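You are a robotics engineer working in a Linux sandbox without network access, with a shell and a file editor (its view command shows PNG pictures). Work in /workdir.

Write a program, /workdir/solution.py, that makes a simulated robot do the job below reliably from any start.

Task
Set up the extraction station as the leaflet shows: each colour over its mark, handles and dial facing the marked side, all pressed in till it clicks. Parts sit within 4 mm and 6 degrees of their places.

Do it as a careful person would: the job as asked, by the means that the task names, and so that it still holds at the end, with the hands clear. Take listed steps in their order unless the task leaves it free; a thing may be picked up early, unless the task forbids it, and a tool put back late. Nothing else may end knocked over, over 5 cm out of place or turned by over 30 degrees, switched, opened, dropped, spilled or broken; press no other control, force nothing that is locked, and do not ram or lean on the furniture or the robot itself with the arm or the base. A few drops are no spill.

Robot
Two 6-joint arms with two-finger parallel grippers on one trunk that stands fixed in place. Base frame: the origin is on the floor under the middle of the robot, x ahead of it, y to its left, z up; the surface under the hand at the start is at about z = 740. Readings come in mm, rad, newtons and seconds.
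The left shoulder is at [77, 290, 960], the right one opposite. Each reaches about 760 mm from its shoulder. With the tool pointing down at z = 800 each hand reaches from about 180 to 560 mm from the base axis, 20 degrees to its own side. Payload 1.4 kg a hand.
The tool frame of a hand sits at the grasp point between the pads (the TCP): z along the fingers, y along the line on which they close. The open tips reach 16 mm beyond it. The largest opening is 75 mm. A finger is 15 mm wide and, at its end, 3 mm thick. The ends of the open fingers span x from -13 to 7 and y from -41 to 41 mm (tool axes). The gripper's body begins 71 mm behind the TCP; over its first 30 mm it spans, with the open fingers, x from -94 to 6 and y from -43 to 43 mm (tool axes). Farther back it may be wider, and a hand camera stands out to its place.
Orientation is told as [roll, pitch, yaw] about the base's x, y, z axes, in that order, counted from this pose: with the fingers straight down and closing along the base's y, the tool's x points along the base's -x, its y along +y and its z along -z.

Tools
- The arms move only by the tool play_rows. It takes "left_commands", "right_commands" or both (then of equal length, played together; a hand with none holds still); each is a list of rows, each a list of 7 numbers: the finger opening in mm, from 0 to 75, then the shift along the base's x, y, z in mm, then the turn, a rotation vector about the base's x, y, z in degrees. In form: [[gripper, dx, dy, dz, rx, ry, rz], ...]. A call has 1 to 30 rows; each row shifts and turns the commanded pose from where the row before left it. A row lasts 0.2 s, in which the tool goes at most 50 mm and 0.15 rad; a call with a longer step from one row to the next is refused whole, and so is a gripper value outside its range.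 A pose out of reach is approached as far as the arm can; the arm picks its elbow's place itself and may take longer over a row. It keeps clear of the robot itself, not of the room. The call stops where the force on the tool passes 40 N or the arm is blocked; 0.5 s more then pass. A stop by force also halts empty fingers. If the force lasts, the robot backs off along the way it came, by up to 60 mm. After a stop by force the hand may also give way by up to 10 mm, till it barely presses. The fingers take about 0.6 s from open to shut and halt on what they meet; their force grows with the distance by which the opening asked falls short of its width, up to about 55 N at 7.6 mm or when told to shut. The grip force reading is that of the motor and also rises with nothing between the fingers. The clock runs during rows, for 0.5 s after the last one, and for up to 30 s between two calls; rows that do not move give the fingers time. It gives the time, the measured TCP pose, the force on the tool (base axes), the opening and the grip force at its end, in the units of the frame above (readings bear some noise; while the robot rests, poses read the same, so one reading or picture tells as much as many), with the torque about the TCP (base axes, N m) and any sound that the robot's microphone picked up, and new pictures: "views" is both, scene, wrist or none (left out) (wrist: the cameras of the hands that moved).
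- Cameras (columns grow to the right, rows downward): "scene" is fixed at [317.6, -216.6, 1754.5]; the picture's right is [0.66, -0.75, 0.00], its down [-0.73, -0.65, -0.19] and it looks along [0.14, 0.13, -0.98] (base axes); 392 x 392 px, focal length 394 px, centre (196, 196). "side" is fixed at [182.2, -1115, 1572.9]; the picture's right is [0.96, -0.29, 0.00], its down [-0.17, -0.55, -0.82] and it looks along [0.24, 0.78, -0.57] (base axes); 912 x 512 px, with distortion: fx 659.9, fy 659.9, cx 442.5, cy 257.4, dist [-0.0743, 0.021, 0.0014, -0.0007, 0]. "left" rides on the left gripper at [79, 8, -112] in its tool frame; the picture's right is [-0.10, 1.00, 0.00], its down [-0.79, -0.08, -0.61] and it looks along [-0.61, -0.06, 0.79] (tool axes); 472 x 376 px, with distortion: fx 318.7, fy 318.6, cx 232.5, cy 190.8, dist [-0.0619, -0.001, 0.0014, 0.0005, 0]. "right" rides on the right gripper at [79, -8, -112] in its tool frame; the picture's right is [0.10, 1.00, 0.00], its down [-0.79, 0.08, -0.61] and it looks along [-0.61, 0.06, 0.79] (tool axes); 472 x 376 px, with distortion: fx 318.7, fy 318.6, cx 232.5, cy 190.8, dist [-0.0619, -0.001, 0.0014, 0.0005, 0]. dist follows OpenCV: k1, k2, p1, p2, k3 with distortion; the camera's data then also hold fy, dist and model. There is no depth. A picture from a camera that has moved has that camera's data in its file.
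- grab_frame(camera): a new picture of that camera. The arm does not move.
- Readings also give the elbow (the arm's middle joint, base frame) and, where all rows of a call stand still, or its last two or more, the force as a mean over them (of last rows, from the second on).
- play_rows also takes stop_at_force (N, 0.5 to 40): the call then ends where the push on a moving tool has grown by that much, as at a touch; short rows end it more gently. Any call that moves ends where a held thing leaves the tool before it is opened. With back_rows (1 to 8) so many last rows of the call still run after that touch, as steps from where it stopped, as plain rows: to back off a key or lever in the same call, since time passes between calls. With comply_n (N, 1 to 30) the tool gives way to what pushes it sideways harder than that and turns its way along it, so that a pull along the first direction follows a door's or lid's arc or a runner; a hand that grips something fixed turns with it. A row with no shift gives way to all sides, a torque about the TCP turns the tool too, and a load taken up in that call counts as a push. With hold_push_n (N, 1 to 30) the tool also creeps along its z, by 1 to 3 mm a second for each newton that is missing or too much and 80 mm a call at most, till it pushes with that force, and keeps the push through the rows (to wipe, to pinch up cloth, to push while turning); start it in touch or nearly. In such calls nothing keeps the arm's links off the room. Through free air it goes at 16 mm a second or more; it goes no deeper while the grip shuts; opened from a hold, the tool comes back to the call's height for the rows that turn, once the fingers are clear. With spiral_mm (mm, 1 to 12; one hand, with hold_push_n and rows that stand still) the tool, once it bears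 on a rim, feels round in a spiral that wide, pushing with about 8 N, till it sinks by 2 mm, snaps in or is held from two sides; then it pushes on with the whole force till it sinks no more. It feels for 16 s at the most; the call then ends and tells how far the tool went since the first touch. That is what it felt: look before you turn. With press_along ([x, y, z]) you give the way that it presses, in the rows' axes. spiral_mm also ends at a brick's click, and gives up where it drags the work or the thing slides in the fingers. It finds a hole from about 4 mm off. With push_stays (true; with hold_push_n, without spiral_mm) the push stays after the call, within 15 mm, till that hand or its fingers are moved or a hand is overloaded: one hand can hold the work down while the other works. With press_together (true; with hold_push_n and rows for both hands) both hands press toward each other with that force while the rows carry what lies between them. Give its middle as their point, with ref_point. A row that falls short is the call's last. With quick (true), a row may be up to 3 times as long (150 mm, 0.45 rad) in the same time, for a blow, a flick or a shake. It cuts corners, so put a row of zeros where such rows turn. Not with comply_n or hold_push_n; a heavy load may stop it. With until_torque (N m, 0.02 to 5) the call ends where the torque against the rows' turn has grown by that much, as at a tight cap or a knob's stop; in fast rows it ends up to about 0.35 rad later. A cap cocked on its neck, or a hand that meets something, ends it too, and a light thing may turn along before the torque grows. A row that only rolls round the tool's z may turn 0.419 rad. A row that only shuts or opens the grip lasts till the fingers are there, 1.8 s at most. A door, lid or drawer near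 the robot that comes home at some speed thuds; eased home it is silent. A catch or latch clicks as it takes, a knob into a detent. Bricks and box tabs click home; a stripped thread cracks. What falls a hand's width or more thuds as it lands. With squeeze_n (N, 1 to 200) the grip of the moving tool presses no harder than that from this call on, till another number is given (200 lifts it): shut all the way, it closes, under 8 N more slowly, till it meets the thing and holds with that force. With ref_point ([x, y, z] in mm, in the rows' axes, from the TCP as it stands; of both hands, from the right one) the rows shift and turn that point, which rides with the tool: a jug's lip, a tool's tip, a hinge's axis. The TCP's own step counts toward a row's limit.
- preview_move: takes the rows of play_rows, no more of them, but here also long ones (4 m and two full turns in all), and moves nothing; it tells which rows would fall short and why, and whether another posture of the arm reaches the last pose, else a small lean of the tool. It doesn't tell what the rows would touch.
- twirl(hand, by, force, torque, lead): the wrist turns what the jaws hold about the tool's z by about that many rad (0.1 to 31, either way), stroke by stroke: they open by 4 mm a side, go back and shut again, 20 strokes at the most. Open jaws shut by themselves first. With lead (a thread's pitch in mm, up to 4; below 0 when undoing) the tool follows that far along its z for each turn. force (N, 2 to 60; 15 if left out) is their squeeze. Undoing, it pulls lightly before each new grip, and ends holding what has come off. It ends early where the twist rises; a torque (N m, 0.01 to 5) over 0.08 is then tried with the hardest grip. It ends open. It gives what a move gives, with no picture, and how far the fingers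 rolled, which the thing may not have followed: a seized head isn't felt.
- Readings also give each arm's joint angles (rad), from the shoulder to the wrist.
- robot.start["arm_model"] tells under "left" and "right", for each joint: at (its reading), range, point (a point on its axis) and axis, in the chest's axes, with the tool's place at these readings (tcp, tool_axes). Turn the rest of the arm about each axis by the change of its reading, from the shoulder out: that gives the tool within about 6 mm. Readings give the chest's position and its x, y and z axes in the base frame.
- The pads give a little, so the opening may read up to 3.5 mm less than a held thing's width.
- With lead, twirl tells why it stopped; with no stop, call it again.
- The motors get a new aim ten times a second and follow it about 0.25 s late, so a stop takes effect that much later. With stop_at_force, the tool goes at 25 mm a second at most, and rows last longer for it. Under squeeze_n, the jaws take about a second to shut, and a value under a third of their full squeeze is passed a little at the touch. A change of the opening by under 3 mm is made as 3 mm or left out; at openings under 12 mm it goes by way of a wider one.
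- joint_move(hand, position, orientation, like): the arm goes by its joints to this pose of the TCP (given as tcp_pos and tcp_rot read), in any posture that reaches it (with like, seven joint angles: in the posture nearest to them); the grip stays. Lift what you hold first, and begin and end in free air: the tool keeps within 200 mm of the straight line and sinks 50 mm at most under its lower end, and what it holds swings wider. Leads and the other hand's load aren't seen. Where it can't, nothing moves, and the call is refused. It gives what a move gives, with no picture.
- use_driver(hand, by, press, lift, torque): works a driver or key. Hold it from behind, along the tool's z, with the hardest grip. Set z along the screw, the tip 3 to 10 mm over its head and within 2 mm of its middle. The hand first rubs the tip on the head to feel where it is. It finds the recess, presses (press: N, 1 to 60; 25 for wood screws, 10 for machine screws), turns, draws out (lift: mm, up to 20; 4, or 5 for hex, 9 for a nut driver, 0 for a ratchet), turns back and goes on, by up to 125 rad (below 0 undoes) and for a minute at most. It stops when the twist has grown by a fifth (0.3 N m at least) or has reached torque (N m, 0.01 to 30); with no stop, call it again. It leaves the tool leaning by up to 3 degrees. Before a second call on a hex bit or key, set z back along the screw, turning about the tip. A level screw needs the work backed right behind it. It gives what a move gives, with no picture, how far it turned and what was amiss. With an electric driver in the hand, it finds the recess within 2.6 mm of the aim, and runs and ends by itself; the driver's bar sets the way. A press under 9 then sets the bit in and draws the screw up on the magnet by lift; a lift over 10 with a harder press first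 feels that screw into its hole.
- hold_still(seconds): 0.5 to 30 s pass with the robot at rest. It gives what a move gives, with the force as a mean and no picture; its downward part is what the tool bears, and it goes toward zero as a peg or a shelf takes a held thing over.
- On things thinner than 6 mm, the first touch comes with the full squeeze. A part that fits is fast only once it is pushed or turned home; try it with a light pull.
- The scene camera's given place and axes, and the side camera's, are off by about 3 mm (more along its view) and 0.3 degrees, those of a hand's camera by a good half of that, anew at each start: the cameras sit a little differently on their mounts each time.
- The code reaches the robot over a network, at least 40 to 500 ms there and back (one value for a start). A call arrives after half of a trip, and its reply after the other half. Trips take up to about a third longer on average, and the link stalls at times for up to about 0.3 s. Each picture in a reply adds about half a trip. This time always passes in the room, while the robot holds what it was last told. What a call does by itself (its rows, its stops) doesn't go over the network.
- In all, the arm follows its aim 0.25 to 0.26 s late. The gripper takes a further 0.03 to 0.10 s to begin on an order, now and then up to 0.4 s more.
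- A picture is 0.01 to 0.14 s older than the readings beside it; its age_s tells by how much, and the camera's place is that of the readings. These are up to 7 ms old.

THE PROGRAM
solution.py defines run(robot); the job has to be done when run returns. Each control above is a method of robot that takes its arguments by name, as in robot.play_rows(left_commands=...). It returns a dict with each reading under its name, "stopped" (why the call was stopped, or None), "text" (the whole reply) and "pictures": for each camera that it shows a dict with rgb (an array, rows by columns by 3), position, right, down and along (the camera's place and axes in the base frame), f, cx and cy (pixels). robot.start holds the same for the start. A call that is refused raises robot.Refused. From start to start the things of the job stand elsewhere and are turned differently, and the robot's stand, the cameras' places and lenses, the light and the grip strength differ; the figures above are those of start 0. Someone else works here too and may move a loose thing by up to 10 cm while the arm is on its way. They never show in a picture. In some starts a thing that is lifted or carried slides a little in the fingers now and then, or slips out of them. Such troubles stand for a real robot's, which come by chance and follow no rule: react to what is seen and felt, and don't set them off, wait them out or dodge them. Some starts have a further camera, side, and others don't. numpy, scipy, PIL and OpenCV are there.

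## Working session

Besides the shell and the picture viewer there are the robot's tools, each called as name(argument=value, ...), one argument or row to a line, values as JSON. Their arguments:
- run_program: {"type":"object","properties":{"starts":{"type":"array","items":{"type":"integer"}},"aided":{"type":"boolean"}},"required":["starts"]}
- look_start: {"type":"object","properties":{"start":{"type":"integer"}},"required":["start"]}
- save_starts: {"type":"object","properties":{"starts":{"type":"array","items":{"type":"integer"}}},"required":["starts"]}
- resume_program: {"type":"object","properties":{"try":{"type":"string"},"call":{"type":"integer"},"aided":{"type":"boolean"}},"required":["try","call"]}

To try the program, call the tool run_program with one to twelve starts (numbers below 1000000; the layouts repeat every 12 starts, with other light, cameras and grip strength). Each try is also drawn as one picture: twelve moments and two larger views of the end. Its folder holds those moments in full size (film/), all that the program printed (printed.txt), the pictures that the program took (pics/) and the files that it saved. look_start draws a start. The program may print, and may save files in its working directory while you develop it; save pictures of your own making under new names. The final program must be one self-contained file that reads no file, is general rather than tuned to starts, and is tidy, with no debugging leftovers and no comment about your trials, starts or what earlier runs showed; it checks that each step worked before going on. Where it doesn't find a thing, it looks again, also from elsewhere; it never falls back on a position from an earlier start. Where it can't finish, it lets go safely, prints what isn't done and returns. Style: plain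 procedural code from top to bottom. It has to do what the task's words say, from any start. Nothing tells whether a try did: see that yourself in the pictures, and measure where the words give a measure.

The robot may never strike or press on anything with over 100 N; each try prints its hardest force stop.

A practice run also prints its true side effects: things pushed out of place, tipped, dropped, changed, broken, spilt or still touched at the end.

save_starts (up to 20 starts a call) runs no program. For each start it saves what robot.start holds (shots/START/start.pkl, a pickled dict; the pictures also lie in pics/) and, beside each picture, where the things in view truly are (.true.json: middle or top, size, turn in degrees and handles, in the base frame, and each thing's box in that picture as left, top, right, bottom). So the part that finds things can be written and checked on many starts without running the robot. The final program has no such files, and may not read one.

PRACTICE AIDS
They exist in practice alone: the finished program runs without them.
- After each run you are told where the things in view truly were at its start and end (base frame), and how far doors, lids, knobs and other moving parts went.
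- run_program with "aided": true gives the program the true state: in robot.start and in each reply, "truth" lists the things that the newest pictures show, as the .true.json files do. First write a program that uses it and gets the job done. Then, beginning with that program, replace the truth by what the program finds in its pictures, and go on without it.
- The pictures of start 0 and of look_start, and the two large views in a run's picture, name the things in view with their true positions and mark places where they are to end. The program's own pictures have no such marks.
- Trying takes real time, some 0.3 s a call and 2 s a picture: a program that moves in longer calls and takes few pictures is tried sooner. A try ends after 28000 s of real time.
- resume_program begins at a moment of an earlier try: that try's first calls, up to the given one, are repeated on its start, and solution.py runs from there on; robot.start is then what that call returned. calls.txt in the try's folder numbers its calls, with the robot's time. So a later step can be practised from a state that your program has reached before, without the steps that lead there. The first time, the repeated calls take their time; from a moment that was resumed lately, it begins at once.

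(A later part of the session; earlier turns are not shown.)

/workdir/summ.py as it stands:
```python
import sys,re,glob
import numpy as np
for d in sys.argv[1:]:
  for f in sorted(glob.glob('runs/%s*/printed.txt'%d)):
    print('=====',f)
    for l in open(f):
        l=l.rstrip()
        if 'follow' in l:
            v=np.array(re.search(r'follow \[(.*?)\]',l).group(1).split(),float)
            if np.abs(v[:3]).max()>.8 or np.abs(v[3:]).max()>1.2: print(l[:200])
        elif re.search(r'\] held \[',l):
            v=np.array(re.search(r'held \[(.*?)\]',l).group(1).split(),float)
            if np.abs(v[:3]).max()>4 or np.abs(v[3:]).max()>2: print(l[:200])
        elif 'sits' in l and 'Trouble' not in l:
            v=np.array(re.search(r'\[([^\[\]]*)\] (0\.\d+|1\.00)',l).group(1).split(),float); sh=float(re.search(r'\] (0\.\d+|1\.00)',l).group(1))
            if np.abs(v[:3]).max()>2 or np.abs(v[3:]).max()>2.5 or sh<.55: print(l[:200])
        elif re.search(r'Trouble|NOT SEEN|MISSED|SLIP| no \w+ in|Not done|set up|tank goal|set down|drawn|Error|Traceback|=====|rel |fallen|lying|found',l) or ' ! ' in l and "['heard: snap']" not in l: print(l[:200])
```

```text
[237 439s] settle left [ 1.8  0.1  0.  -0.2 -0.1  0. ] bias [ 4.7 -0.4  0.  -1.  -0.3 -0.4]
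[238 440s] settle left [-2.5 -0.1 -1.9  0.1  0.2 -0. ] bias [ 2.7 -0.5 -1.5 -0.9 -0.2 -0.4]
[239 442s] settle left [-0.1 -0.1  1.9  0.  -0.2  0.1] bias [ 2.6 -0.6  0.  -0.9 -0.3 -0.3]
[240 443s]   entry [ 0.1 -0.4  2.3 -0.1 -0.2  0.1] [([293.0, -137.0, 817.0], -155.0, 0)]
[241 444s]   push 5 [-0.9  0.4 -0.2  0.5 -0.5  0.3] [([293.0, -137.0, 815.0], -155.0, 1)] [([388.0, -93.0, 786.0], -155.0, 0)] [0.8, 1.6, 6.9]
[242 446s]   push 10 [-0.5  0.8 -1.7  0.9 -0.4  0.4] [([293.0, -137.0, 815.0], -155.0, 0)] [([388.0, -93.0, 786.0], -155.0, 0)] [-1.4, 2.6, 12.9]
[243 447s]   push 13 [ 0.2  1.4 -2.9  1.3 -0.2  0.6] [([293.0, -137.0, 814.0], -155.0, 1)] [([388.0, -93.0, 786.0], -155.0, 0)] [-3.3, 5.6, 18.0]
[244 448s]    ! None ['heard: snap']
[244 448s]   push 16 [ 1.   1.9 -4.3  1.7 -0.3  0.7] [([293.0, -137.0, 814.0], -155.0, 1)] [([388.0, -93.0, 786.0], -155.0, 0)] [-2.7, 3.1, 23.9]
[247 454s]   no tank in #88
[248 460s]   see #89 tank [408.2 -79.3 744.4] rpy [   0.6    0.4 -156.5] 0.80 351
[248 460s]   see #89 port [409.1 -79.4 744.4] rpy [   0.6    0.4 -156.5] 0.75 6
[248 460s]   see #89 ('gauge', 3) [ 305.1 -124.2  786.2] rpy [   0.6    0.4 -156.5] 0.00 0
[248 460s]   sits gauge [0. 0. 0. 0. 0. 0.] 0.00 [([289.0, -124.0, 814.0], -159.0, 0)] [([387.0, -87.0, 786.0], -159.0, 0)]
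[248 460s]   NOT SEEN SITTING
[248 460s] ===== gauge calls so far 338
The station is set up.

start 13: the program ran to its end; ended at 517 s after 379 calls; force stops 0; side effects: none; picture: runs/022_start13/film.png
truly, at the start (base frame, mm): vacuum tank middle [544.0, -114.0, 786.0], turned -80.0 degrees; collecting rack middle [384.0, -359.0, 780.0], turned -78.0 degrees; tank top middle [678.0, -353.0, 758.0], turned -80.0 degrees; red fraction tube middle [486.0, 99.0, 789.0], turned -92.0 degrees; yellow fraction tube middle [484.0, 55.0, 789.0], turned -92.0 degrees; blue fraction tube middle [487.0, 143.0, 789.0], turned -92.0 degrees; vacuum gauge middle [529.0, 97.0, 788.0], turned -92.0 degrees; red stopcock middle [391.0, 58.0, 775.0], turned -92.0 degrees; red sorbent cartridge middle [440.0, 56.0, 777.0], turned -92.0 degrees; yellow stopcock middle [395.0, 146.0, 775.0], turned -92.0 degrees; yellow sorbent cartridge middle [442.0, 100.0, 777.0], turned -92.0 degrees; blue stopcock middle [393.0, 102.0, 775.0], turned -92.0 degrees; blue sorbent cartridge middle [443.0, 144.0, 777.0], turned -92.0 degrees; knurled ring nut middle [440.0, 219.0, 765.0], turned -90.0 degrees; cartridge stand middle [464.0, 99.0, 753.0], turned -92.0 degrees; stator middle [430.0, 297.0, 751.0], turned -90.0 degrees
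truly, at the end (base frame, mm): vacuum tank middle [390.0, -99.0, 786.0], turned -163.0 degrees; collecting rack middle [398.0, -96.0, 786.0], turned -163.0 degrees; tank top middle [399.0, -97.0, 838.0], turned -163.0 degrees; red fraction tube middle [444.0, -81.0, 787.0], turned -163.0 degrees; yellow fraction tube middle [398.0, -95.0, 787.0], turned -162.0 degrees; blue fraction tube middle [352.0, -110.0, 787.0], turned -164.0 degrees; vacuum gauge middle [290.0, -129.0, 814.0], turned -163.0 degrees; red stopcock middle [444.0, -79.0, 867.0], turned -163.0 degrees; red sorbent cartridge middle [445.0, -84.0, 909.0], turned -163.0 degrees; yellow stopcock middle [398.0, -93.0, 867.0], turned -163.0 degrees; yellow sorbent cartridge middle [399.0, -97.0, 909.0], turned -162.0 degrees; blue stopcock middle [352.0, -107.0, 867.0], turned -163.0 degrees; blue sorbent cartridge middle [353.0, -111.0, 909.0], turned -162.0 degrees; knurled ring nut middle [440.0, 219.0, 765.0], turned -90.0 degrees; stator middle [430.0, 297.0, 751.0], turned -90.0 degrees; cartridge stand middle [463.0, 104.0, 753.0], turned -94.0 degrees
-156.9] 0.81 312
[258 489s]   see #100 port [404.2 -84.4 742.2] rpy [   0.2   -0.  -156.9] 0.89 16
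[259 492s]   see #101 ('gauge', 3) [ 295.6 -128.4  819.6] rpy [  -0.3   -0.  -156.8] 0.94 49
[259 492s]    follow [ 0.   0.  -0.   0.  -0.1  0. ] 38.90 [([293.0, -138.0, 848.0], -161.0, 1)]
[259 492s]   see #101 tank [400.1 -85.6 742.4] rpy [   0.2    0.2 -156.8] 0.74 119
[259 492s]   see #101 port [400.1 -85.7 742.3] rpy [   0.2    0.2 -156.8] 1.00 30
[259 492s]   hover off [ -0.1  -1.  -20.3  -0.4  -0.4   0. ]
[260 494s] settle left [ 1.9 -2.1  2.1 -0.6 -0.  -0. ] bias [ 0.8  0.2  2.8 -0.5 -0.1 -0.1]
[260 494s]   see #102 ('gauge', 3) [ 293.4 -127.1  797.2] rpy [  -0.6    0.2 -156.7] 0.94 48
[260 494s]    follow [-0.  0. -0.  0.  0.  0.] 38.90 [([292.0, -136.0, 826.0], -161.0, 1)]
[260 494s]   see #102 tank [398.4 -85.6 741.9] rpy [  -0.2   -0.1 -156.6] 0.66 69
[260 494s]   see #102 port [398.4 -85.6 741.9] rpy [  -0.2   -0.1 -156.6] 1.00 12
[260 494s]   hover off [ 1.2 -2.8  2.4 -0.5  0.2  0.1]
[261 495s] settle left [ 2.7  0.4 -0.8  0.2 -0.1  0. ] bias [ 2.9  0.6  2.1 -0.3 -0.2 -0.1]
[262 496s] settle left [ 0.8  0.6 -0.   0.2 -0.2  0.1] bias [ 3.5  1.1  2.1 -0.2 -0.4 -0. ]
[263 498s] settle left [-0.4  0.8 -1.2  0.1 -0.   0.1] bias [ 3.2  1.8  1.1 -0.1 -0.4  0.1]
[264 499s]   entry [-0.5  0.3  1.2  0.1 -0.1  0. ] [([293.0, -139.0, 815.0], -161.0, 0)]
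[265 500s]   push 5 [-0.4  0.7  0.5  0.4 -0.1  0.1] [([293.0, -139.0, 815.0], -161.0, 0)] [([392.0, -103.0, 786.0], -160.0, 0)] [-2.6, 5.0, 5.7]
[266 501s]   push 10 [-0.1  1.3 -0.3  0.7 -0.1  0.1] [([293.0, -139.0, 815.0], -161.0, 0)] [([392.0, -103.0, 786.0], -160.0, 0)] [-3.9, 5.4, 12.8]
[267 502s]   push 13 [ 0.6  1.5 -0.8  0.9  0.   0.3] [([293.0, -139.0, 815.0], -161.0, 1)] [([392.0, -103.0, 786.0], -160.0, 0)] [-1.2, 1.6, 16.5]
[268 503s]    ! None ['heard: snap']
[268 503s]   push 16 [-0.3  1.5 -1.8  1.7  0.   0.3] [([293.0, -139.0, 814.0], -160.0, 1)] [([392.0, -103.0, 786.0], -160.0, 0)] [-3.5, 4.8, 19.3]
[271 509s]   no tank in #103
[272 514s]   see #104 tank [414.9 -85.1 740.9] rpy [  -0.1    0.  -159.4] 0.80 336
[272 514s]   see #104 port [414.9 -85.1 740.9] rpy [  -0.1    0.  -159.4] 0.00 0
[272 514s]   see #104 ('gauge', 3) [ 309.2 -124.9  783.4] rpy [  -0.1    0.  -159.4] 0.00 0
[272 514s]   sits gauge [0. 0. 0. 0. 0. 0.] 0.00 [([290.0, -129.0, 814.0], -163.0, 0)] [([390.0, -99.0, 786.0], -163.0, 0)]
[272 514s]   NOT SEEN SITTING
[272 514s] ===== gauge calls so far 377
The station is set up.

start 14: the program ran to its end; ended at 519 s after 317 calls; force stops 0; side effects: none; picture: runs/022_start14/film.png
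truly, at the start (base frame, mm): vacuum tank middle [593.0, -121.0, 786.0], turned -111.0 degrees; collecting rack middle [462.0, -369.0, 780.0], turned -65.0 degrees; tank top middle [674.0, -367.0, 758.0], turned -90.0 degrees; red fraction tube middle [495.0, 103.0, 789.0], turned -84.0 degrees; yellow fraction tube middle [500.0, 59.0, 789.0], turned -84.0 degrees; blue fraction tube middle [491.0, 147.0, 789.0], turned -84.0 degrees; vacuum gauge middle [539.0, 107.0, 788.0], turned -84.0 degrees; red stopcock middle [408.0, 50.0, 775.0], turned -84.0 degrees; red sorbent cartridge middle [456.0, 55.0, 777.0], turned -84.0 degrees; yellow stopcock middle [399.0, 137.0, 775.0], turned -84.0 degrees; yellow sorbent cartridge middle [451.0, 98.0, 777.0], turned -84.0 degrees; blue stopcock middle [403.0, 93.0, 775.0], turned -84.0 degrees; blue sorbent cartridge middle [447.0, 142.0, 777.0], turned -84.0 degrees; cartridge stand middle [473.0, 101.0, 753.0], turned -84.0 degrees; knurled ring nut middle [490.0, 219.0, 765.0], turned -90.0 degrees; stator middle [480.0, 297.0, 751.0], turned -90.0 degrees
truly, at the end (base frame, mm): vacuum tank middle [388.0, -101.0, 786.0], turned -160.0 degrees; collecting rack middle [395.0, -100.0, 786.0], turned -160.0 degrees; tank top middle [397.0, -99.0, 838.0], turned -160.0 degrees; red fraction tube middle [440.0, -84.0, 787.0], turned -160.0 degrees; yellow fraction tube middle [395.0, -100.0, 787.0], turned -160.0 degrees; blue fraction tube middle [350.0, -117.0, 787.0], turned -161.0 degrees; vacuum gauge middle [290.0, -137.0, 814.0], turned -160.0 degrees; red stopcock middle [441.0, -78.0, 867.0], turned -160.0 degrees; red sorbent cartridge middle [442.0, -83.0, 909.0], turned -156.0 degrees; yellow stopcock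 middle [396.0, -95.0, 867.0], turned -160.0 degrees; yellow sorbent cartridge middle [397.0, -99.0, 909.0], turned -160.0 degrees; blue stopcock middle [351.0, -111.0, 867.0], turned -159.0 degrees; blue sorbent cartridge middle [352.0, -115.0, 909.0], turned -159.0 degrees; knurled ring nut middle [490.0, 219.0, 765.0], turned -90.0 degrees; cartridge stand middle [473.0, 105.0, 753.0], turned -86.0 degrees; stator middle [480.0, 297.0, 751.0], turned -90.0 degrees
#82 ('gauge', 3) [272.7 -56.5 887.2] rpy [   0.1   -0.  -162.9] 0.96 49
[218 493s]    follow [ 0.1 -0.2  0.1  0.1 -0.1 -0. ] 38.60 [([264.0, -70.0, 922.0], -160.0, 2)]
[218 493s]   see #82 tank [407.7 -87.4 739.5] rpy [  -0.9    2.  -162.8] 0.76 323
[218 493s]   see #82 port [407.8 -87.8 739.5] rpy [  -0.9    2.  -162.8] 1.00 6
[219 496s]   see #83 ('gauge', 3) [ 293.1 -123.9  815.2] rpy [  -0.5    0.1 -162.4] 0.92 47
[219 496s]    follow [-0.1 -0.1  0.1  0.1  0.1 -0. ] 38.60 [([284.0, -139.0, 849.0], -160.0, 1)]
[219 496s]   see #83 tank [407.9 -90.8 737.2] rpy [   0.     0.5 -162.7] 0.71 115
[219 496s]   see #83 port [408.  -90.8 737. ] rpy [   0.     0.6 -162.7] 1.00 30
[219 496s]   hover off [  5.9  -0.6 -21.9  -0.3  -0.8  -0.1]
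[220 499s] settle left [ 0.4 -2.4  3.4 -0.7 -0.4 -0.2] bias [-0.4 -1.2  2.8 -0.2 -0.3 -0.2]
[220 499s]   see #84 ('gauge', 3) [ 298.  -121.5  789.6] rpy [  -0.8   -0.1 -162.4] 0.90 46
[220 499s]    follow [ 0.1 -0.1  0.  -0.  -0.1  0. ] 38.60 [([291.0, -136.0, 824.0], -160.0, 1)]
[220 499s]   see #84 tank [405.  -90.6 736.5] rpy [  -0.1   -0.  -162.3] 0.69 75
[220 499s]   see #84 port [404.9 -90.7 736.5] rpy [  -0.1   -0.  -162.3] 1.00 12
[220 499s]   hover off [-1.1 -2.9  4.  -0.6 -0.4  0.2]
[221 501s] settle left [-0.4 -0.5  1.1 -0.  -0.1  0.1] bias [-0.7 -1.6  3.7 -0.2 -0.4 -0.1]
[222 502s]   entry [-0.2  1.3  2.8  0.2 -0.1  0.2] [([290.0, -138.0, 816.0], -160.0, 1)]
[223 504s]   push 5 [-0.6  1.9  1.   0.6 -0.1  0.3] [([289.0, -137.0, 815.0], -160.0, 1)] [([388.0, -101.0, 786.0], -160.0, 0)] [-0.9, 2.9, 5.4]
[224 505s]   push 10 [-0.8  2.1  0.1  0.7 -0.1  0.2] [([289.0, -138.0, 815.0], -160.0, 1)] [([388.0, -101.0, 786.0], -160.0, 0)] [-0.1, 1.5, 11.6]
[225 506s]   push 13 [-0.6  2.2 -0.4  1.  -0.   0.1] [([290.0, -138.0, 814.0], -160.0, 1)] [([388.0, -101.0, 786.0], -160.0, 0)] [-1.9, 5.1, 14.6]
[226 507s]    ! None ['heard: snap']
[226 507s]   push 16 [-0.3  2.7 -1.6  1.3  0.   0.3] [([290.0, -137.0, 814.0], -159.0, 1)] [([388.0, -101.0, 786.0], -160.0, 0)] [-2.6, 5.4, 18.4]
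[229 514s]   see #85 tank [408.  -89.5 737.4] rpy [   0.2   -0.4 -162.9] 0.61 175
[229 514s]   see #85 port [408.  -90.1 737.3] rpy [   0.2   -0.4 -162.9] 0.68 34
[229 514s]   see #85 ('gauge', 3) [ 299.9 -122.2  780.8] rpy [   0.2   -0.4 -161.7] 0.70 50
[229 514s]   sits gauge [-0.4  0.9  0.1  0.1 -0.   1.2] 0.70 [([290.0, -137.0, 814.0], -160.0, 0)] [([388.0, -101.0, 786.0], -160.0, 0)]
[229 514s] ===== gauge calls so far 315
The station is set up.

start 15: the program ran to its end; ended at 473 s after 334 calls; force stops 0; side effects: none; picture: runs/022_start15/film.png
truly, at the start (base frame, mm): vacuum tank middle [528.0, -139.0, 786.0], turned -70.0 degrees; collecting rack middle [438.0, -379.0, 780.0], turned -95.0 degrees; tank top middle [628.0, -372.0, 758.0], turned -76.0 degrees; red fraction tube middle [515.0, 99.0, 789.0], turned -85.0 degrees; yellow fraction tube middle [519.0, 55.0, 789.0], turned -85.0 degrees; blue fraction tube middle [511.0, 143.0, 789.0], turned -85.0 degrees; vacuum gauge middle [559.0, 103.0, 788.0], turned -85.0 degrees; red stopcock middle [427.0, 47.0, 775.0], turned -85.0 degrees; red sorbent cartridge middle [475.0, 51.0, 777.0], turned -85.0 degrees; yellow stopcock middle [419.0, 135.0, 775.0], turned -85.0 degrees; yellow sorbent cartridge middle [471.0, 95.0, 777.0], turned -85.0 degrees; blue stopcock middle [423.0, 91.0, 775.0], turned -85.0 degrees; blue sorbent cartridge middle [467.0, 139.0, 777.0], turned -85.0 degrees; knurled ring nut middle [440.0, 219.0, 765.0], turned -90.0 degrees; stator middle [430.0, 297.0, 751.0], turned -90.0 degrees; cartridge stand middle [493.0, 97.0, 753.0], turned -85.0 degrees
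truly, at the end (base frame, mm): vacuum tank middle [385.0, -107.0, 786.0], turned -157.0 degrees; collecting rack middle [392.0, -106.0, 786.0], turned -157.0 degrees; tank top middle [394.0, -104.0, 838.0], turned -157.0 degrees; red fraction tube middle [436.0, -87.0, 787.0], turned -155.0 degrees; yellow fraction tube middle [392.0, -106.0, 787.0], turned -156.0 degrees; blue fraction tube middle [348.0, -125.0, 787.0], turned -158.0 degrees; vacuum gauge middle [289.0, -148.0, 814.0], turned -156.0 degrees; red stopcock middle [436.0, -81.0, 867.0], turned -157.0 degrees; red sorbent cartridge middle [438.0, -85.0, 909.0], turned -158.0 degrees; yellow stopcock middle [392.0, -100.0, 867.0], turned -156.0 degrees; yellow sorbent cartridge middle [394.0, -104.0, 909.0], turned -156.0 degrees; blue stopcock middle [348.0, -119.0, 867.0], turned -156.0 degrees; blue sorbent cartridge middle [350.0, -123.0, 909.0], turned -156.0 degrees; knurled ring nut middle [440.0, 219.0, 765.0], turned -90.0 degrees; stator middle [430.0, 297.0, 751.0], turned -90.0 degrees; cartridge stand middle [493.0, 98.0, 753.0], turned -85.0 degrees
1 -158.5] 0.93 51
[231 449s]    follow [ 0.1 -0.2  0.1  0.  -0.  -0.1] 38.60 [([261.0, -80.0, 909.0], -157.0, 3)]
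[231 449s]   see #85 tank [ 391.  -126.7  748.2] rpy [   2.2   -1.  -158.9] 0.81 374
[231 449s]   see #85 port [ 391.  -126.7  748.2] rpy [   2.2   -1.  -158.9] 0.00 0
[232 452s]   see #86 ('gauge', 3) [ 284.7 -157.   825.6] rpy [  -0.4    0.4 -158.7] 0.93 51
[232 452s]    follow [ 0.   0.   0.1  0.1 -0.1  0.1] 38.60 [([288.0, -146.0, 847.0], -157.0, 1)]
[232 452s]   see #86 tank [ 391.7 -120.   748.6] rpy [   0.2   -0.  -158.9] 0.72 122
[232 452s]   see #86 port [ 391.8 -120.   748.5] rpy [   0.2   -0.  -158.9] 1.00 24
[232 452s]   hover off [  1.9  -2.9 -19.8  -0.7   0.1  -0.3]
[233 453s] settle left [-0.2 -2.6  1.3 -0.4 -0.3 -0.1] bias [ 0.8 -1.6  1.3 -0.2 -0.6 -0. ]
[233 453s]   see #87 ('gauge', 3) [ 286.3 -157.2  804.6] rpy [  -0.5   -0.1 -158.9] 0.93 51
[233 453s]    follow [ 0. -0.  0. -0. -0. -0.] 38.60 [([290.0, -146.0, 827.0], -157.0, 0)]
[233 453s]   see #87 tank [ 391.2 -119.6  748.5] rpy [  -0.1    0.1 -158.6] 0.68 81
[233 453s]   see #87 port [ 391.2 -119.6  748.5] rpy [  -0.1    0.1 -158.6] 1.00 12
[233 453s]   hover off [-0.6 -3.5  1.  -0.3 -0.4  0.3]
[234 455s] settle left [ 1.8 -0.1  0.  -0.1 -0.2 -0. ] bias [ 2.3 -1.7  1.4 -0.3 -0.7 -0. ]
[235 457s] settle left [-2.4  0.4 -2.   0.1  0.3  0. ] bias [ 0.3 -1.4 -0.2 -0.2 -0.5 -0. ]
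[236 458s] settle left [-0.3 -0.5  1.8 -0.  -0.   0.2] bias [ 0.1 -1.8  1.3 -0.2 -0.5  0.1]
[237 459s]   entry [-0.8  0.8  1.9  0.3 -0.1 -0.1] [([289.0, -149.0, 815.0], -157.0, 0)]
[238 460s]   push 5 [-1.4  1.1  1.1  0.5 -0.1  0.4] [([289.0, -149.0, 815.0], -157.0, 1)] [([385.0, -107.0, 786.0], -157.0, 0)] [-0.2, 0.3, 6.1]
[239 462s]   push 10 [-2.3  1.1 -0.3  0.8  0.1  0.2] [([289.0, -149.0, 815.0], -157.0, 1)] [([385.0, -107.0, 786.0], -157.0, 0)] [0.5, 2.5, 12.4]
[240 463s]    ! None ['heard: snap']
[240 463s]   push 13 [-2.4  1.5 -2.1  0.9  0.3  0.3] [([289.0, -149.0, 814.0], -157.0, 1)] [([385.0, -107.0, 786.0], -157.0, 0)] [-0.5, 3.4, 16.2]
[243 468s]   see #88 tank [ 392.6 -120.1  749.9] rpy [   0.4   -0.4 -159.5] 0.68 185
[243 468s]   see #88 port [ 392.8 -120.6  749.8] rpy [   0.4   -0.4 -159.4] 0.58 29
[243 468s]   see #88 ('gauge', 3) [ 286.6 -158.9  793.2] rpy [   0.    -0.3 -158.5] 0.73 52
[243 468s]   sits gauge [-0.4  0.4  0.   0.4  0.   0.9] 0.73 [([289.0, -148.0, 814.0], -156.0, 0)] [([385.0, -107.0, 786.0], -157.0, 0)]
[243 468s] ===== gauge calls so far 332
The station is set up.

start 16: the program ran to its end; ended at 860 s after 470 calls; force stops 0; side effects: sp gauge is still touched; picture: runs/022_start16/film.png
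truly, at the start (base frame, mm): vacuum tank middle [538.0, -139.0, 786.0], turned -92.0 degrees; collecting rack middle [374.0, -381.0, 780.0], turned -122.0 degrees; tank top middle [583.0, -374.0, 758.0], turned -78.0 degrees; red fraction tube middle [560.0, 89.0, 789.0], turned -82.0 degrees; yellow fraction tube middle [566.0, 45.0, 789.0], turned -82.0 degrees; blue fraction tube middle [554.0, 132.0, 789.0], turned -82.0 degrees; vacuum gauge middle [603.0, 95.0, 788.0], turned -82.0 degrees; red stopcock middle [474.0, 33.0, 775.0], turned -82.0 degrees; red sorbent cartridge middle [522.0, 39.0, 777.0], turned -82.0 degrees; yellow stopcock middle [462.0, 120.0, 775.0], turned -82.0 degrees; yellow sorbent cartridge middle [516.0, 83.0, 777.0], turned -82.0 degrees; blue stopcock middle [468.0, 77.0, 775.0], turned -82.0 degrees; blue sorbent cartridge middle [510.0, 127.0, 777.0], turned -82.0 degrees; knurled ring nut middle [440.0, 219.0, 765.0], turned -90.0 degrees; stator middle [430.0, 297.0, 751.0], turned -90.0 degrees; trap column middle [508.0, 270.0, 747.0], turned -90.0 degrees
truly, at the end (base frame, mm): vacuum tank middle [392.0, -120.0, 786.0], turned -162.0 degrees; collecting rack middle [400.0, -119.0, 786.0], turned -162.0 degrees; tank top middle [401.0, -118.0, 838.0], turned -162.0 degrees; red fraction tube middle [445.0, -104.0, 787.0], turned -161.0 degrees; yellow fraction tube middle [400.0, -119.0, 787.0], turned -161.0 degrees; blue fraction tube middle [354.0, -134.0, 787.0], turned -160.0 degrees; vacuum gauge middle [426.0, 136.0, 933.0], turned -102.0 degrees; red stopcock middle [445.0, -99.0, 867.0], turned -161.0 degrees; red sorbent cartridge middle [447.0, -103.0, 909.0], turned -160.0 degrees; yellow stopcock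 middle [400.0, -114.0, 867.0], turned -161.0 degrees; yellow sorbent cartridge middle [401.0, -118.0, 909.0], turned -160.0 degrees; blue stopcock middle [354.0, -129.0, 867.0], turned -161.0 degrees; blue sorbent cartridge middle [355.0, -133.0, 909.0], turned -161.0 degrees; knurled ring nut middle [440.0, 219.0, 765.0], turned -90.0 degrees; cartridge stand middle [538.0, 90.0, 753.0], turned -85.0 degrees; trap column middle [508.0, 270.0, 747.0], turned -90.0 degrees
('gauge', 3) [606.8 101.7 806.2] rpy [  0.5  -0.3 -81.3] 0.72 41
[305 818s]    follow [-0.2  0.1 -0.   0.   0.2  0.2] 38.40 [([605.0, 106.0, 831.0], -84.0, 1)]
[305 818s]   no stand in #143
[306 823s]   see #144 ('gauge', 3) [316.7 123.3 922. ] rpy [-27.7  -2.7 -99.2] 0.70 40
[306 823s]    follow [ 0.  -0.2  0.  -0.1 -0.  -0.1] 38.40 [([334.0, 129.0, 945.0], -102.0, 28)]
[306 823s]   no stand in #144
[307 826s]   see #145 ('gauge', 3) [414.1 133.9 908.8] rpy [-20.3  -3.  -99.6] 0.74 42
[307 826s]    follow [ 0.1 -0.   0.  -0.  -0.2 -0.3] 38.40 [([425.0, 137.0, 934.0], -102.0, 21)]
[307 826s]   see #145 stand [539.4  93.  743.8] rpy [  0.   -0.1 -81.4] 0.98 60
[307 826s]   hover off [ 172.9  -29.2 -128.2    2.7  -20.5   18.5]
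Trouble in backing off: the stand has been moved.
[308 831s]    ! None ["left hand out of reach, approached as far as the arm can: row 15 (row 15: the arm would meet the robot's body; short by 14.0 mm and 0.0 rad)"]
Trouble: the left hand fell short.
[313 840s]   see #146 ('gauge', 3) [607.9 104.9 881.6] rpy [  0.4  -0.1 -81.4] 0.74 42
[313 840s]    follow [-0.1  0.1 -0.   0.   0.2  0. ] 38.40 [([603.0, 108.0, 900.0], -84.0, 2)]
[313 840s]   no stand in #146
[314 844s]   see #147 ('gauge', 3) [317.  123.7 923.3] rpy [-27.5  -2.9 -99.3] 0.75 43
[314 844s]    follow [-0.  -0.2  0.  -0.   0.  -0. ] 38.40 [([334.0, 129.0, 947.0], -102.0, 27)]
[314 844s]   no stand in #147
[315 847s]   see #148 ('gauge', 3) [413.5 132.1 910.1] rpy [-20.2  -3.1 -99.4] 0.77 44
[315 847s]    follow [ 0.1  0.   0.   0.1 -0.2  0. ] 38.40 [([425.0, 135.0, 936.0], -102.0, 21)]
[315 847s]   see #148 stand [538.7  93.2 743.7] rpy [ -0.2  -0.1 -81.4] 0.97 60
[316 852s]   see #149 ('gauge', 3) [609.1 100.8 807.3] rpy [  0.8  -0.4 -81.8] 0.72 41
[316 852s]    follow [-0.2  0.1 -0.1 -0.   0.2 -0. ] 38.40 [([608.0, 106.0, 832.0], -84.0, 0)]
[316 852s]   no stand in #149
[317 856s]   see #150 ('gauge', 3) [317.5 122.9 923.2] rpy [-27.5  -2.9 -99.2] 0.74 42
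[317 856s]    follow [ 0.1 -0.2  0.  -0.  -0.   0. ] 38.40 [([334.0, 129.0, 947.0], -102.0, 28)]
[317 856s]   no stand in #150
[318 860s]   see #151 ('gauge', 3) [414.8 133.3 908.5] rpy [-20.5  -3.1 -99.5] 0.74 42
[318 860s]    follow [ 0.1 -0.  -0.  -0.  -0.2 -0.1] 38.40 [([426.0, 136.0, 933.0], -102.0, 21)]
[318 860s]   see #151 stand [539.6  93.4 744.3] rpy [  0.1  -0.  -81.4] 0.97 58
[318 860s]   hover off [ 171.8  -28.6 -127.5    2.9  -20.7   18.4]
Trouble in backing off: the stand has been moved.
Not done: gauge.

start 17: the program ran to its end; ended at 516 s after 336 calls; force stops 0; side effects: none; picture: runs/022_start17/film.png
truly, at the start (base frame, mm): vacuum tank middle [571.0, -95.0, 786.0], turned -110.0 degrees; collecting rack middle [385.0, -264.0, 780.0], turned -64.0 degrees; tank top middle [606.0, -342.0, 758.0], turned -86.0 degrees; red fraction tube middle [478.0, 137.0, 789.0], turned -88.0 degrees; yellow fraction tube middle [480.0, 93.0, 789.0], turned -88.0 degrees; blue fraction tube middle [477.0, 181.0, 789.0], turned -88.0 degrees; vacuum gauge middle [522.0, 138.0, 788.0], turned -88.0 degrees; red stopcock middle [387.0, 91.0, 775.0], turned -88.0 degrees; red sorbent cartridge middle [436.0, 92.0, 777.0], turned -88.0 degrees; yellow stopcock middle [385.0, 179.0, 775.0], turned -88.0 degrees; yellow sorbent cartridge middle [434.0, 136.0, 777.0], turned -88.0 degrees; blue stopcock middle [386.0, 135.0, 775.0], turned -88.0 degrees; blue sorbent cartridge middle [433.0, 180.0, 777.0], turned -88.0 degrees; knurled ring nut middle [440.0, 269.0, 765.0], turned -90.0 degrees; cartridge stand middle [456.0, 137.0, 753.0], turned -88.0 degrees; stator middle [430.0, 347.0, 751.0], turned -90.0 degrees
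truly, at the end (base frame, mm): vacuum tank middle [387.0, -82.0, 786.0], turned -161.0 degrees; collecting rack middle [394.0, -79.0, 786.0], turned -161.0 degrees; tank top middle [397.0, -80.0, 838.0], turned -161.0 degrees; red fraction tube middle [439.0, -63.0, 787.0], turned -161.0 degrees; yellow fraction tube middle [393.0, -78.0, 787.0], turned -162.0 degrees; blue fraction tube middle [348.0, -93.0, 787.0], turned -161.0 degrees; vacuum gauge middle [288.0, -116.0, 814.0], turned -161.0 degrees; red stopcock middle [441.0, -60.0, 867.0], turned -160.0 degrees; red sorbent cartridge middle [442.0, -65.0, 909.0], turned -162.0 degrees; yellow stopcock middle [395.0, -76.0, 867.0], turned -160.0 degrees; yellow sorbent cartridge middle [397.0, -80.0, 909.0], turned -160.0 degrees; blue stopcock middle [350.0, -91.0, 867.0], turned -161.0 degrees; blue sorbent cartridge middle [351.0, -95.0, 909.0], turned -161.0 degrees; knurled ring nut middle [440.0, 269.0, 765.0], turned -90.0 degrees; cartridge stand middle [456.0, 140.0, 753.0], turned -89.0 degrees; stator middle [430.0, 347.0, 751.0], turned -90.0 degrees
7.3] rpy [  -0.6    0.2 -159.7] 0.96 50
[234 490s]    follow [ 0.  -0.3  0.4  0.2 -0.1  0.2] 38.60 [([267.0, -51.0, 911.0], -161.0, 3)]
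[234 490s]   see #84 tank [382.7 -96.2 744.2] rpy [   0.9   -2.9 -159.5] 0.80 390
[234 490s]   see #84 port [382.7 -96.2 744.2] rpy [   0.9   -2.9 -159.5] 0.00 0
[235 493s]   see #85 ('gauge', 3) [ 285.6 -130.9  828. ] rpy [  -0.1    0.5 -159.3] 0.97 51
[235 493s]    follow [-0.   0.   0.2  0.3  0.  -0.1] 38.60 [([292.0, -117.0, 849.0], -161.0, 0)]
[235 493s]   see #85 tank [388.3 -92.6 749. ] rpy [   0.2    0.3 -159.5] 0.72 132
[235 493s]   see #85 port [388.4 -92.6 748.9] rpy [   0.2    0.3 -159.5] 1.00 26
[235 493s]   hover off [ -4.   -0.8 -22.   -0.3   0.2  -0.3]
[236 495s] settle left [-1.2 -0.4 -0.9 -0.5 -0.  -0.2] bias [ 1.3  1.5  1.9 -0.3 -0.5 -0.2]
[236 495s]   see #86 ('gauge', 3) [ 282.5 -130.9  806.9] rpy [  -0.4    0.2 -159.3] 0.97 51
[236 495s]    follow [-0.  -0.1  0.1  0.   0.   0.1] 38.60 [([290.0, -116.0, 828.0], -161.0, 1)]
[236 495s]   see #86 tank [386.9 -92.  749. ] rpy [   0.     0.1 -159.1] 0.72 90
[236 495s]   see #86 port [386.9 -91.9 749. ] rpy [   0.     0.1 -159.1] 1.00 11
[236 495s]   hover off [-1.8 -0.8 -0.4 -0.5 -0.1  0.2]
[237 498s] settle left [ 1.3 -1.9  3.2 -0.2 -0.1 -0.1] bias [ 2.4 -0.1  4.5 -0.4 -0.6 -0.2]
[238 499s] settle left [-1.   1.3 -1.5  0.3  0.2  0.1] bias [ 1.7  1.   3.2 -0.2 -0.4 -0.2]
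[239 500s] settle left [-1.7  0.5 -2.4 -0.1  0.1 -0. ] bias [ 0.3  1.3  1.3 -0.3 -0.3 -0.2]
[240 502s]   entry [-0.8  1.1  1.7  0.5 -0.3  0.1] [([288.0, -116.0, 815.0], -161.0, 1)]
[241 503s]   push 5 [-1.5  0.9  0.7  0.3 -0.3 -0. ] [([288.0, -116.0, 815.0], -161.0, 1)] [([387.0, -82.0, 786.0], -161.0, 0)] [0.7, 0.0, 8.3]
[242 504s]   push 10 [-1.8  1.3 -0.6  0.5 -0.1 -0.1] [([288.0, -116.0, 815.0], -161.0, 1)] [([387.0, -82.0, 786.0], -161.0, 0)] [-2.4, 4.8, 12.2]
[243 506s]    ! None ['heard: snap']
[243 506s]   push 13 [-2.9  1.  -2.6  0.8  0.1  0. ] [([288.0, -116.0, 814.0], -161.0, 1)] [([387.0, -82.0, 786.0], -161.0, 0)] [-2.1, 6.3, 15.3]
[246 511s]   see #87 tank [387.  -92.4 749.4] rpy [   0.4   -0.6 -159.9] 0.67 187
[246 511s]   see #87 port [387.1 -92.7 749.3] rpy [   0.4   -0.6 -159.9] 0.63 32
[246 511s]   see #87 ('gauge', 3) [ 280.8 -130.1  793.3] rpy [   0.    -0.6 -158.5] 0.71 50
[246 511s]   sits gauge [-0.5  0.9  0.2  0.4  0.1  1.4] 0.71 [([288.0, -116.0, 814.0], -161.0, 0)] [([387.0, -82.0, 786.0], -161.0, 0)]
[246 511s] ===== gauge calls so far 334
The station is set up.

start 18: the program ran to its end; ended at 594 s after 430 calls; force stops 0; side effects: none; picture: runs/022_start18/film.png
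truly, at the start (base frame, mm): vacuum tank middle [583.0, -127.0, 786.0], turned -89.0 degrees; collecting rack middle [456.0, -295.0, 780.0], turned -112.0 degrees; tank top middle [715.0, -328.0, 758.0], turned -100.0 degrees; red fraction tube middle [521.0, 85.0, 789.0], turned -98.0 degrees; yellow fraction tube middle [515.0, 41.0, 789.0], turned -98.0 degrees; blue fraction tube middle [527.0, 128.0, 789.0], turned -98.0 degrees; vacuum gauge middle [564.0, 79.0, 788.0], turned -98.0 degrees; red stopcock middle [423.0, 54.0, 775.0], turned -98.0 degrees; red sorbent cartridge middle [471.0, 47.0, 777.0], turned -98.0 degrees; yellow stopcock middle [435.0, 141.0, 775.0], turned -98.0 degrees; yellow sorbent cartridge middle [477.0, 91.0, 777.0], turned -98.0 degrees; blue stopcock middle [429.0, 97.0, 775.0], turned -98.0 degrees; blue sorbent cartridge middle [483.0, 134.0, 777.0], turned -98.0 degrees; cartridge stand middle [499.0, 88.0, 753.0], turned -98.0 degrees; knurled ring nut middle [540.0, 219.0, 765.0], turned -90.0 degrees; stator middle [530.0, 297.0, 751.0], turned -90.0 degrees
truly, at the end (base frame, mm): vacuum tank middle [392.0, -113.0, 786.0], turned -158.0 degrees; collecting rack middle [399.0, -111.0, 786.0], turned -158.0 degrees; tank top middle [401.0, -110.0, 838.0], turned -158.0 degrees; red fraction tube middle [444.0, -94.0, 787.0], turned -157.0 degrees; yellow fraction tube middle [399.0, -111.0, 787.0], turned -156.0 degrees; blue fraction tube middle [354.0, -129.0, 787.0], turned -158.0 degrees; vacuum gauge middle [295.0, -152.0, 814.0], turned -158.0 degrees; red stopcock middle [444.0, -88.0, 867.0], turned -157.0 degrees; red sorbent cartridge middle [445.0, -92.0, 909.0], turned -155.0 degrees; yellow stopcock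 middle [399.0, -106.0, 867.0], turned -158.0 degrees; yellow sorbent cartridge middle [401.0, -110.0, 909.0], turned -157.0 degrees; blue stopcock middle [355.0, -124.0, 867.0], turned -157.0 degrees; blue sorbent cartridge middle [356.0, -128.0, 909.0], turned -160.0 degrees; cartridge stand middle [499.0, 93.0, 753.0], turned -100.0 degrees; knurled ring nut middle [540.0, 219.0, 765.0], turned -90.0 degrees; stator middle [530.0, 297.0, 751.0], turned -90.0 degrees
.8 -2.2  2.7 -0.4 -0.2  0.2] bias [ 4.6  1.1  3.9 -0.2 -0.4  0.1]
[304 566s]   see #106 ('gauge', 3) [ 288.2 -162.2  802.5] rpy [  -0.5   -0.  -161.6] 0.85 46
[304 566s]    follow [-0.   0.1 -0.  -0.   0.1 -0.1] 38.60 [([292.0, -150.0, 825.0], -159.0, 1)]
[304 566s]   see #106 tank [ 398.5 -129.4  748.1] rpy [   0.4    0.  -161.7] 0.67 76
[304 566s]   see #106 port [ 398.3 -129.5  748.1] rpy [   0.4    0.  -161.7] 1.00 12
[304 566s]   hover off [ 2.1 -1.8  3.  -0.8 -0.3 -0.1]
[305 568s] settle left [ 0.8 -1.4  1.8 -0.1 -0.2 -0.1] bias [ 5.3  0.   5.3 -0.3 -0.5  0. ]
[306 570s] settle left [-0.2  1.  -2.6 -0.   0.  -0.1] bias [ 5.1  0.9  3.2 -0.3 -0.5 -0. ]
[307 572s] settle left [ 0.4 -0.8  2.1 -0.2  0.1 -0.1] bias [ 5.4  0.3  4.9 -0.5 -0.4 -0.1]
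[308 573s]   entry [-0.6 -0.6  5.7 -0.1 -0.1 -0. ] [([294.0, -153.0, 819.0], -159.0, 0)]
[308 573s]   MISSED gauge
[310 575s]   see #107 ('gauge', 3) [ 289.3 -166.5  808.5] rpy [  -0.2   -0.3 -161.7] 0.85 46
[310 575s]    follow [ 0.1  0.  -0.  -0.  -0.1 -0. ] 38.60 [([293.0, -154.0, 830.0], -159.0, 0)]
[310 575s]   see #107 tank [ 398.3 -127.9  749.3] rpy [  -0.3   -0.2 -161.1] 0.69 90
[310 575s]   see #107 port [ 398.3 -128.   749.3] rpy [  -0.3   -0.2 -161.1] 1.00 19
[310 575s]   hover off [ 2.1  1.7 -1.3  0.  -0.1  0.6]
[311 577s] settle left [ 0.2  1.5 -0.7 -0.  -0.1  0.2] bias [ 5.5  1.5  4.3 -0.5 -0.4  0. ]
[312 578s] settle left [-0.1  0.5  0.7 -0.   0.2  0.1] bias [ 5.5  1.9  4.9 -0.5 -0.3  0.1]
[313 580s]   entry [-0.6  0.2  2.  -0.2 -0.1  0.1] [([294.0, -152.0, 817.0], -158.0, 0)]
[314 581s]   push 5 [-0.7  1.3 -1.1 -0.  -0.1  0.1] [([295.0, -152.0, 815.0], -158.0, 0)] [([392.0, -113.0, 786.0], -158.0, 0)] [1.0, -1.1, 5.4]
[315 583s]   push 10 [-1.   1.6 -2.8  0.4  0.2  0.3] [([295.0, -152.0, 815.0], -158.0, 0)] [([392.0, -113.0, 786.0], -158.0, 0)] [-1.7, 1.9, 12.4]
[316 584s]    ! None ['heard: snap']
[316 584s]   push 13 [-1.1  1.4 -5.   0.7  0.3  0.3] [([295.0, -152.0, 814.0], -158.0, 1)] [([392.0, -113.0, 786.0], -158.0, 0)] [-1.5, 5.5, 15.1]
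[319 589s]   see #108 tank [ 401.4 -126.3  750.7] rpy [   0.5    0.2 -161.3] 0.69 172
[319 589s]   see #108 port [ 401.4 -126.7  750.6] rpy [   0.5    0.2 -161.3] 0.57 28
[319 589s]   see #108 ('gauge', 3) [ 293.7 -162.2  792.7] rpy [   0.2   -0.1 -160.9] 0.82 58
[319 589s]   sits gauge [-0.4  0.  -0.2  0.2  0.4  0.4] 0.82 [([295.0, -152.0, 814.0], -158.0, 0)] [([392.0, -113.0, 786.0], -158.0, 0)]
[319 589s] ===== gauge calls so far 428
The station is set up.

start 19: the program ran to its end; ended at 691 s after 445 calls; force stops 0; side effects: none; picture: runs/022_start19/film.png
truly, at the start (base frame, mm): vacuum tank middle [509.0, -116.0, 786.0], turned -91.0 degrees; collecting rack middle [410.0, -381.0, 780.0], turned -79.0 degrees; tank top middle [568.0, -390.0, 758.0], turned -91.0 degrees; red fraction tube middle [563.0, 100.0, 789.0], turned -92.0 degrees; yellow fraction tube middle [561.0, 56.0, 789.0], turned -92.0 degrees; blue fraction tube middle [564.0, 144.0, 789.0], turned -92.0 degrees; vacuum gauge middle [607.0, 98.0, 788.0], turned -92.0 degrees; red stopcock middle [469.0, 59.0, 775.0], turned -92.0 degrees; red sorbent cartridge middle [517.0, 57.0, 777.0], turned -92.0 degrees; yellow stopcock middle [472.0, 147.0, 775.0], turned -92.0 degrees; yellow sorbent cartridge middle [519.0, 101.0, 777.0], turned -92.0 degrees; blue stopcock middle [470.0, 103.0, 775.0], turned -92.0 degrees; blue sorbent cartridge middle [521.0, 145.0, 777.0], turned -92.0 degrees; knurled ring nut middle [440.0, 219.0, 765.0], turned -90.0 degrees; stator middle [430.0, 297.0, 751.0], turned -90.0 degrees; trap column middle [508.0, 270.0, 747.0], turned -90.0 degrees
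truly, at the end (base frame, mm): vacuum tank middle [398.0, -104.0, 786.0], turned -158.0 degrees; collecting rack middle [404.0, -101.0, 786.0], turned -158.0 degrees; tank top middle [407.0, -101.0, 838.0], turned -158.0 degrees; red fraction tube middle [449.0, -82.0, 787.0], turned -158.0 degrees; yellow fraction tube middle [405.0, -101.0, 787.0], turned -161.0 degrees; blue fraction tube middle [360.0, -119.0, 787.0], turned -156.0 degrees; vacuum gauge middle [301.0, -143.0, 814.0], turned -158.0 degrees; red stopcock middle [450.0, -79.0, 867.0], turned -159.0 degrees; red sorbent cartridge middle [452.0, -83.0, 909.0], turned -160.0 degrees; yellow stopcock middle [406.0, -97.0, 867.0], turned -160.0 degrees; yellow sorbent cartridge middle [407.0, -101.0, 909.0], turned -156.0 degrees; blue stopcock middle [361.0, -115.0, 867.0], turned -159.0 degrees; blue sorbent cartridge middle [363.0, -119.0, 909.0], turned -157.0 degrees; knurled ring nut middle [440.0, 219.0, 765.0], turned -90.0 degrees; stator middle [430.0, 297.0, 751.0], turned -90.0 degrees; trap column middle [508.0, 270.0, 747.0], turned -90.0 degrees
.2  -0.2]
[316 660s] settle left [ 0.  -2.1 -1.2 -0.3  0.   0.2] bias [ 1.2 -1.7  3.6 -0.3 -0.4 -0. ]
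[316 660s]   see #110 ('gauge', 3) [ 294.2 -155.5  806.3] rpy [  -0.5    0.1 -155.2] 0.75 40
[316 660s]    follow [-0.  -0.1 -0.  -0.   0.  -0. ] 38.60 [([305.0, -146.0, 829.0], -157.0, 1)]
[316 660s]   see #110 tank [ 396.6 -113.6  749.9] rpy [   0.6   -0.1 -155.8] 0.66 83
[316 660s]   see #110 port [ 396.5 -113.6  749.9] rpy [   0.6   -0.1 -155.8] 1.00 12
[316 660s]   hover off [-1.8 -2.2 -0.5 -0.9 -0.1 -0.3]
[317 663s] settle left [-1.7 -0.3 -2.1 -0.1 -0.1  0.1] bias [-0.2 -1.9  1.9 -0.4 -0.4  0.1]
[318 664s] settle left [ 0.7  0.3  0.5  0.1  0.2 -0.3] bias [ 0.3 -1.7  2.3 -0.3 -0.3 -0.1]
[319 666s]   entry [-1.   0.1  6.2  0.  -0.4 -0.5] [([302.0, -148.0, 820.0], -158.0, 2)]
[319 666s]   MISSED gauge
[321 668s]   see #111 ('gauge', 3) [ 294.  -158.5  809.8] rpy [  -0.1   -0.1 -155.5] 0.75 40
[321 668s]    follow [-0.  -0.   0.   0.1  0.1  0. ] 38.60 [([301.0, -149.0, 829.0], -157.0, 1)]
[321 668s]   see #111 tank [ 398.7 -110.9  751.2] rpy [  -0.2   -0.1 -155.4] 0.68 96
[321 668s]   see #111 port [ 398.5 -111.1  751.2] rpy [  -0.2   -0.1 -155.4] 0.95 18
[321 668s]   hover off [ 1.6  0.2 -0.9  0.1  0.2  0.1]
[322 670s] settle left [ 0.4 -0.4  1.7 -0.3  0.  -0.1] bias [ 0.6 -2.   3.7 -0.5 -0.3 -0.2]
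[323 672s]   entry [-2.3  0.2  4.6  0.2  0.3 -0.1] [([303.0, -148.0, 819.0], -157.0, 2)]
[324 674s]   push 5 [-2.8  1.4  0.6  0.3  0.3 -0.1] [([303.0, -147.0, 816.0], -157.0, 1)] [([399.0, -106.0, 786.0], -157.0, 0)] [-0.1, -0.7, 7.1]
[325 675s]   push 10 [-3.3  1.5 -3.2  1.   0.1 -0.1] [([303.0, -147.0, 815.0], -157.0, 1)] [([399.0, -106.0, 786.0], -157.0, 0)] [-3.2, 3.8, 13.3]
[326 677s]   push 13 [-3.7  1.5 -4.5  1.6  0.3 -0.1] [([303.0, -148.0, 814.0], -157.0, 1)] [([399.0, -106.0, 786.0], -157.0, 0)] [-2.8, 4.7, 18.9]
[327 678s]    ! None ['heard: snap']
[327 678s]   push 16 [-4.   1.8 -7.1  2.7  0.3 -0.2] [([303.0, -148.0, 814.0], -157.0, 0)] [([399.0, -106.0, 786.0], -157.0, 0)] [-5.0, 6.0, 24.3]
[330 685s]   see #112 tank [ 397.8 -106.7  751.7] rpy [  -0.3   -0.1 -156.9] 0.63 148
[330 685s]   see #112 port [ 398.2 -106.7  751.7] rpy [  -0.3   -0.1 -156.9] 0.44 16
[330 685s]   see #112 ('gauge', 3) [ 293.8 -151.3  793.9] rpy [  -0.9   -0.4 -156.8] 0.75 54
[330 685s]   sits gauge [-0.2 -0.2 -0.6  0.4  0.5  0.2] 0.75 [([301.0, -143.0, 814.0], -158.0, 0)] [([398.0, -104.0, 786.0], -158.0, 0)]
[330 685s] ===== gauge calls so far 443
The station is set up.
```

```bash
cd /workdir; python3 summ.py 022 | grep -v "===== [a-z_]* calls\| rel \|tank goal\|set down\|drawn\|no top in #[34]$\|set up\|follow" | cut -c1-150 | awk '/start16/{s=1} /start17/{s=0} {if(!s|| n++<22) print}'
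```

```text
===== runs/022_start10/printed.txt
[18 39s]   no rack in #7
[94 196s]   no top in #39
[136 283s]   sits blue stopcock [ 0.4 -1.1 -2.2  0.4  0.  -1.9] 0.84 [([348.0, -96.0, 867.0], -161.0, 0)] [([395.0, -83.0, 838.0], -159.0, 0)]
[231 469s]   no tank in #90
Trouble with the gauge: the tank has been moved.
[234 478s]   no stand in #92
[235 482s]   no stand in #93
[237 488s]   no stand in #95
[238 492s]   no stand in #96
Trouble in backing off: the stand has been moved.
===== runs/022_start11/printed.txt
[18 38s]   no rack in #7
[84 162s]   no top in #32
[85 165s]   no top in #33
[150 297s]   MISSED red stopcock
[156 305s]   MISSED red stopcock
===== runs/022_start12/printed.txt
[11 21s]    ! stopped in row 14 (right hand): the held thing left the tool; the commanded pose is now the measured one ['stopped in row 14 (right hand
[12 22s] SLIP at [ 424.5 -155.4  862.7] [([485.0, -139.0, 786.0], -128.0, 0)]
Trouble with the rack: it slipped out of the right hand.
[29 54s]   no rack in #9
[99 184s]   no top in #37
[247 454s]   no tank in #88
[248 460s]   sits gauge [0. 0. 0. 0. 0. 0.] 0.00 [([289.0, -124.0, 814.0], -159.0, 0)] [([387.0, -87.0, 786.0], -159.0, 0)]
[248 460s]   NOT SEEN SITTING
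===== runs/022_start13/printed.txt
[18 36s]   no rack in #7
[92 170s]   no top in #37
[125 241s]   MISSED blue stopcock
[131 248s]   MISSED blue stopcock
[137 256s]   MISSED blue stopcock
[248 454s]   no tank in #91
[250 463s]   no tank in #93
Trouble with the gauge: the tank has been moved.
[253 473s]   no stand in #95
[254 477s]   no stand in #96
[256 482s]   no stand in #98
Trouble in backing off: the stand has been moved.
[271 509s]   no tank in #103
[272 514s]   sits gauge [0. 0. 0. 0. 0. 0.] 0.00 [([290.0, -129.0, 814.0], -163.0, 0)] [([390.0, -99.0, 786.0], -163.0, 0)]
[272 514s]   NOT SEEN SITTING
===== runs/022_start14/printed.txt
[18 40s]   no rack in #6
[89 197s]   no top in #32
===== runs/022_start15/printed.txt
[18 36s]   no rack in #7
[78 153s]   MISSED red tube
[92 175s]   no top in #34
[143 282s]   MISSED yellow stopcock
===== runs/022_start16/printed.txt
[18 42s]   no rack in #7
[90 208s]   no top in #35
[142 334s]   MISSED yellow stopcock
[231 537s]   no tank in #88
[233 548s]   no tank in #90
Trouble with the gauge: the tank has been moved.
[236 560s]   no stand in #92
[237 563s]   no stand in #93
[239 571s]   no stand in #95
[240 576s]   no stand in #96
Trouble in backing off: the stand has been moved.
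[242 582s]   no tank in #98
[244 594s]   no tank in #100
Trouble with the gauge: the tank has been moved.
[247 605s]   no stand in #102
[248 609s]   no stand in #103
[250 617s]   no stand in #105
[251 622s]   no stand in #106
Trouble in backing off: the stand has been moved.
[253 629s]   no tank in #108
[255 643s]   no tank in #110
===== runs/022_start17/printed.txt
[18 41s]   no rack in #7
[62 138s]   MISSED yellow tube
[91 192s]   no top in #32
[123 268s]   MISSED blue stopcock
===== runs/022_start18/printed.txt
[16 36s]   no rack in #5
[86 166s]   no top in #32
[136 272s]   MISSED yellow stopcock
[162 320s]   MISSED red stopcock
[168 329s]   MISSED red stopcock
[176 342s]   MISSED red stopcock
[182 351s]   MISSED red stopcock
[189 361s]   MISSED red stopcock
[193 367s]   MISSED red stopcock
[199 376s]   MISSED red stopcock
[205 385s]   MISSED red stopcock
Trouble with the red stopcock: the red stopcock does not go home.
[308 573s]   MISSED gauge
===== runs/022_start19/printed.txt
[18 40s]   no rack in #7
[28 64s]   no rack in #13
Trouble with the rack: the rack cannot be made out at the tank.
[37 82s]   no rack in #14
[111 241s]   no top in #45
[142 315s]    ! None ["left hand out of reach, approached as far as the arm can: row 1 (row 1: the arm can't take that pose from this posture; short b
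Trouble with the blue stopcock: the left hand fell short.
[145 319s]    ! None ["left hand out of reach, approached as far as the arm can: row 3 (row 3: the arm can't take that pose from this posture; short b
Trouble in backing off: the left hand fell short.
[153 335s]   MISSED blue stopcock
[159 345s]   MISSED blue stopcock
[165 356s]   MISSED blue stopcock
[172 367s]   MISSED blue stopcock
[258 542s]    ! None ["left hand out of reach, approached as far as the arm can: row 1 (row 1: the arm can't take that pose from this posture; short b
Trouble with the yellow cartridge: the left hand fell short.
[319 666s]   MISSED gauge
===== runs/022_start8/printed.txt
[11 30s]    ! stopped in row 29 (right hand): the held thing left the tool; the commanded pose is now the measured one ['stopped in row 29 (right hand
[12 32s] SLIP at [ 334.4 -132.9  929.6] [([396.0, -127.0, 786.0], -168.0, 0)]
[13 32s]    ! stopped (right hand): the held thing left the tool; the commanded pose is now the measured one ['stopped (right hand): the held thing le
Trouble with the rack: it slipped out of the right hand.
[17 41s]   no tank in #7
[18 46s]   no tank in #8
[19 50s]   no tank in #9
[20 54s]   no tank in #10
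[33 85s]   no rack in #13
[102 233s]   no top in #39
[139 322s]   MISSED blue stopcock
[257 575s]   no tank in #96
[258 581s]   sits gauge [0. 0. 0. 0. 0. 0.] 0.00 [([293.0, -154.0, 814.0], -160.0, 0)] [([391.0, -117.0, 786.0], -159.0, 0)]
[258 581s]   NOT SEEN SITTING
===== runs/022_start9/printed.txt
[19 41s]   no rack in #8
[88 174s]   no top in #36
[222 441s]   no tank in #85
[233 467s]   no tank in #89
[234 473s]   sits gauge [0. 0. 0. 0. 0. 0.] 0.00 [([300.0, -145.0, 814.0], -152.0, 0)] [([392.0, -96.0, 786.0], -152.0, 0)]
[234 473s]   NOT SEEN SITTING
```

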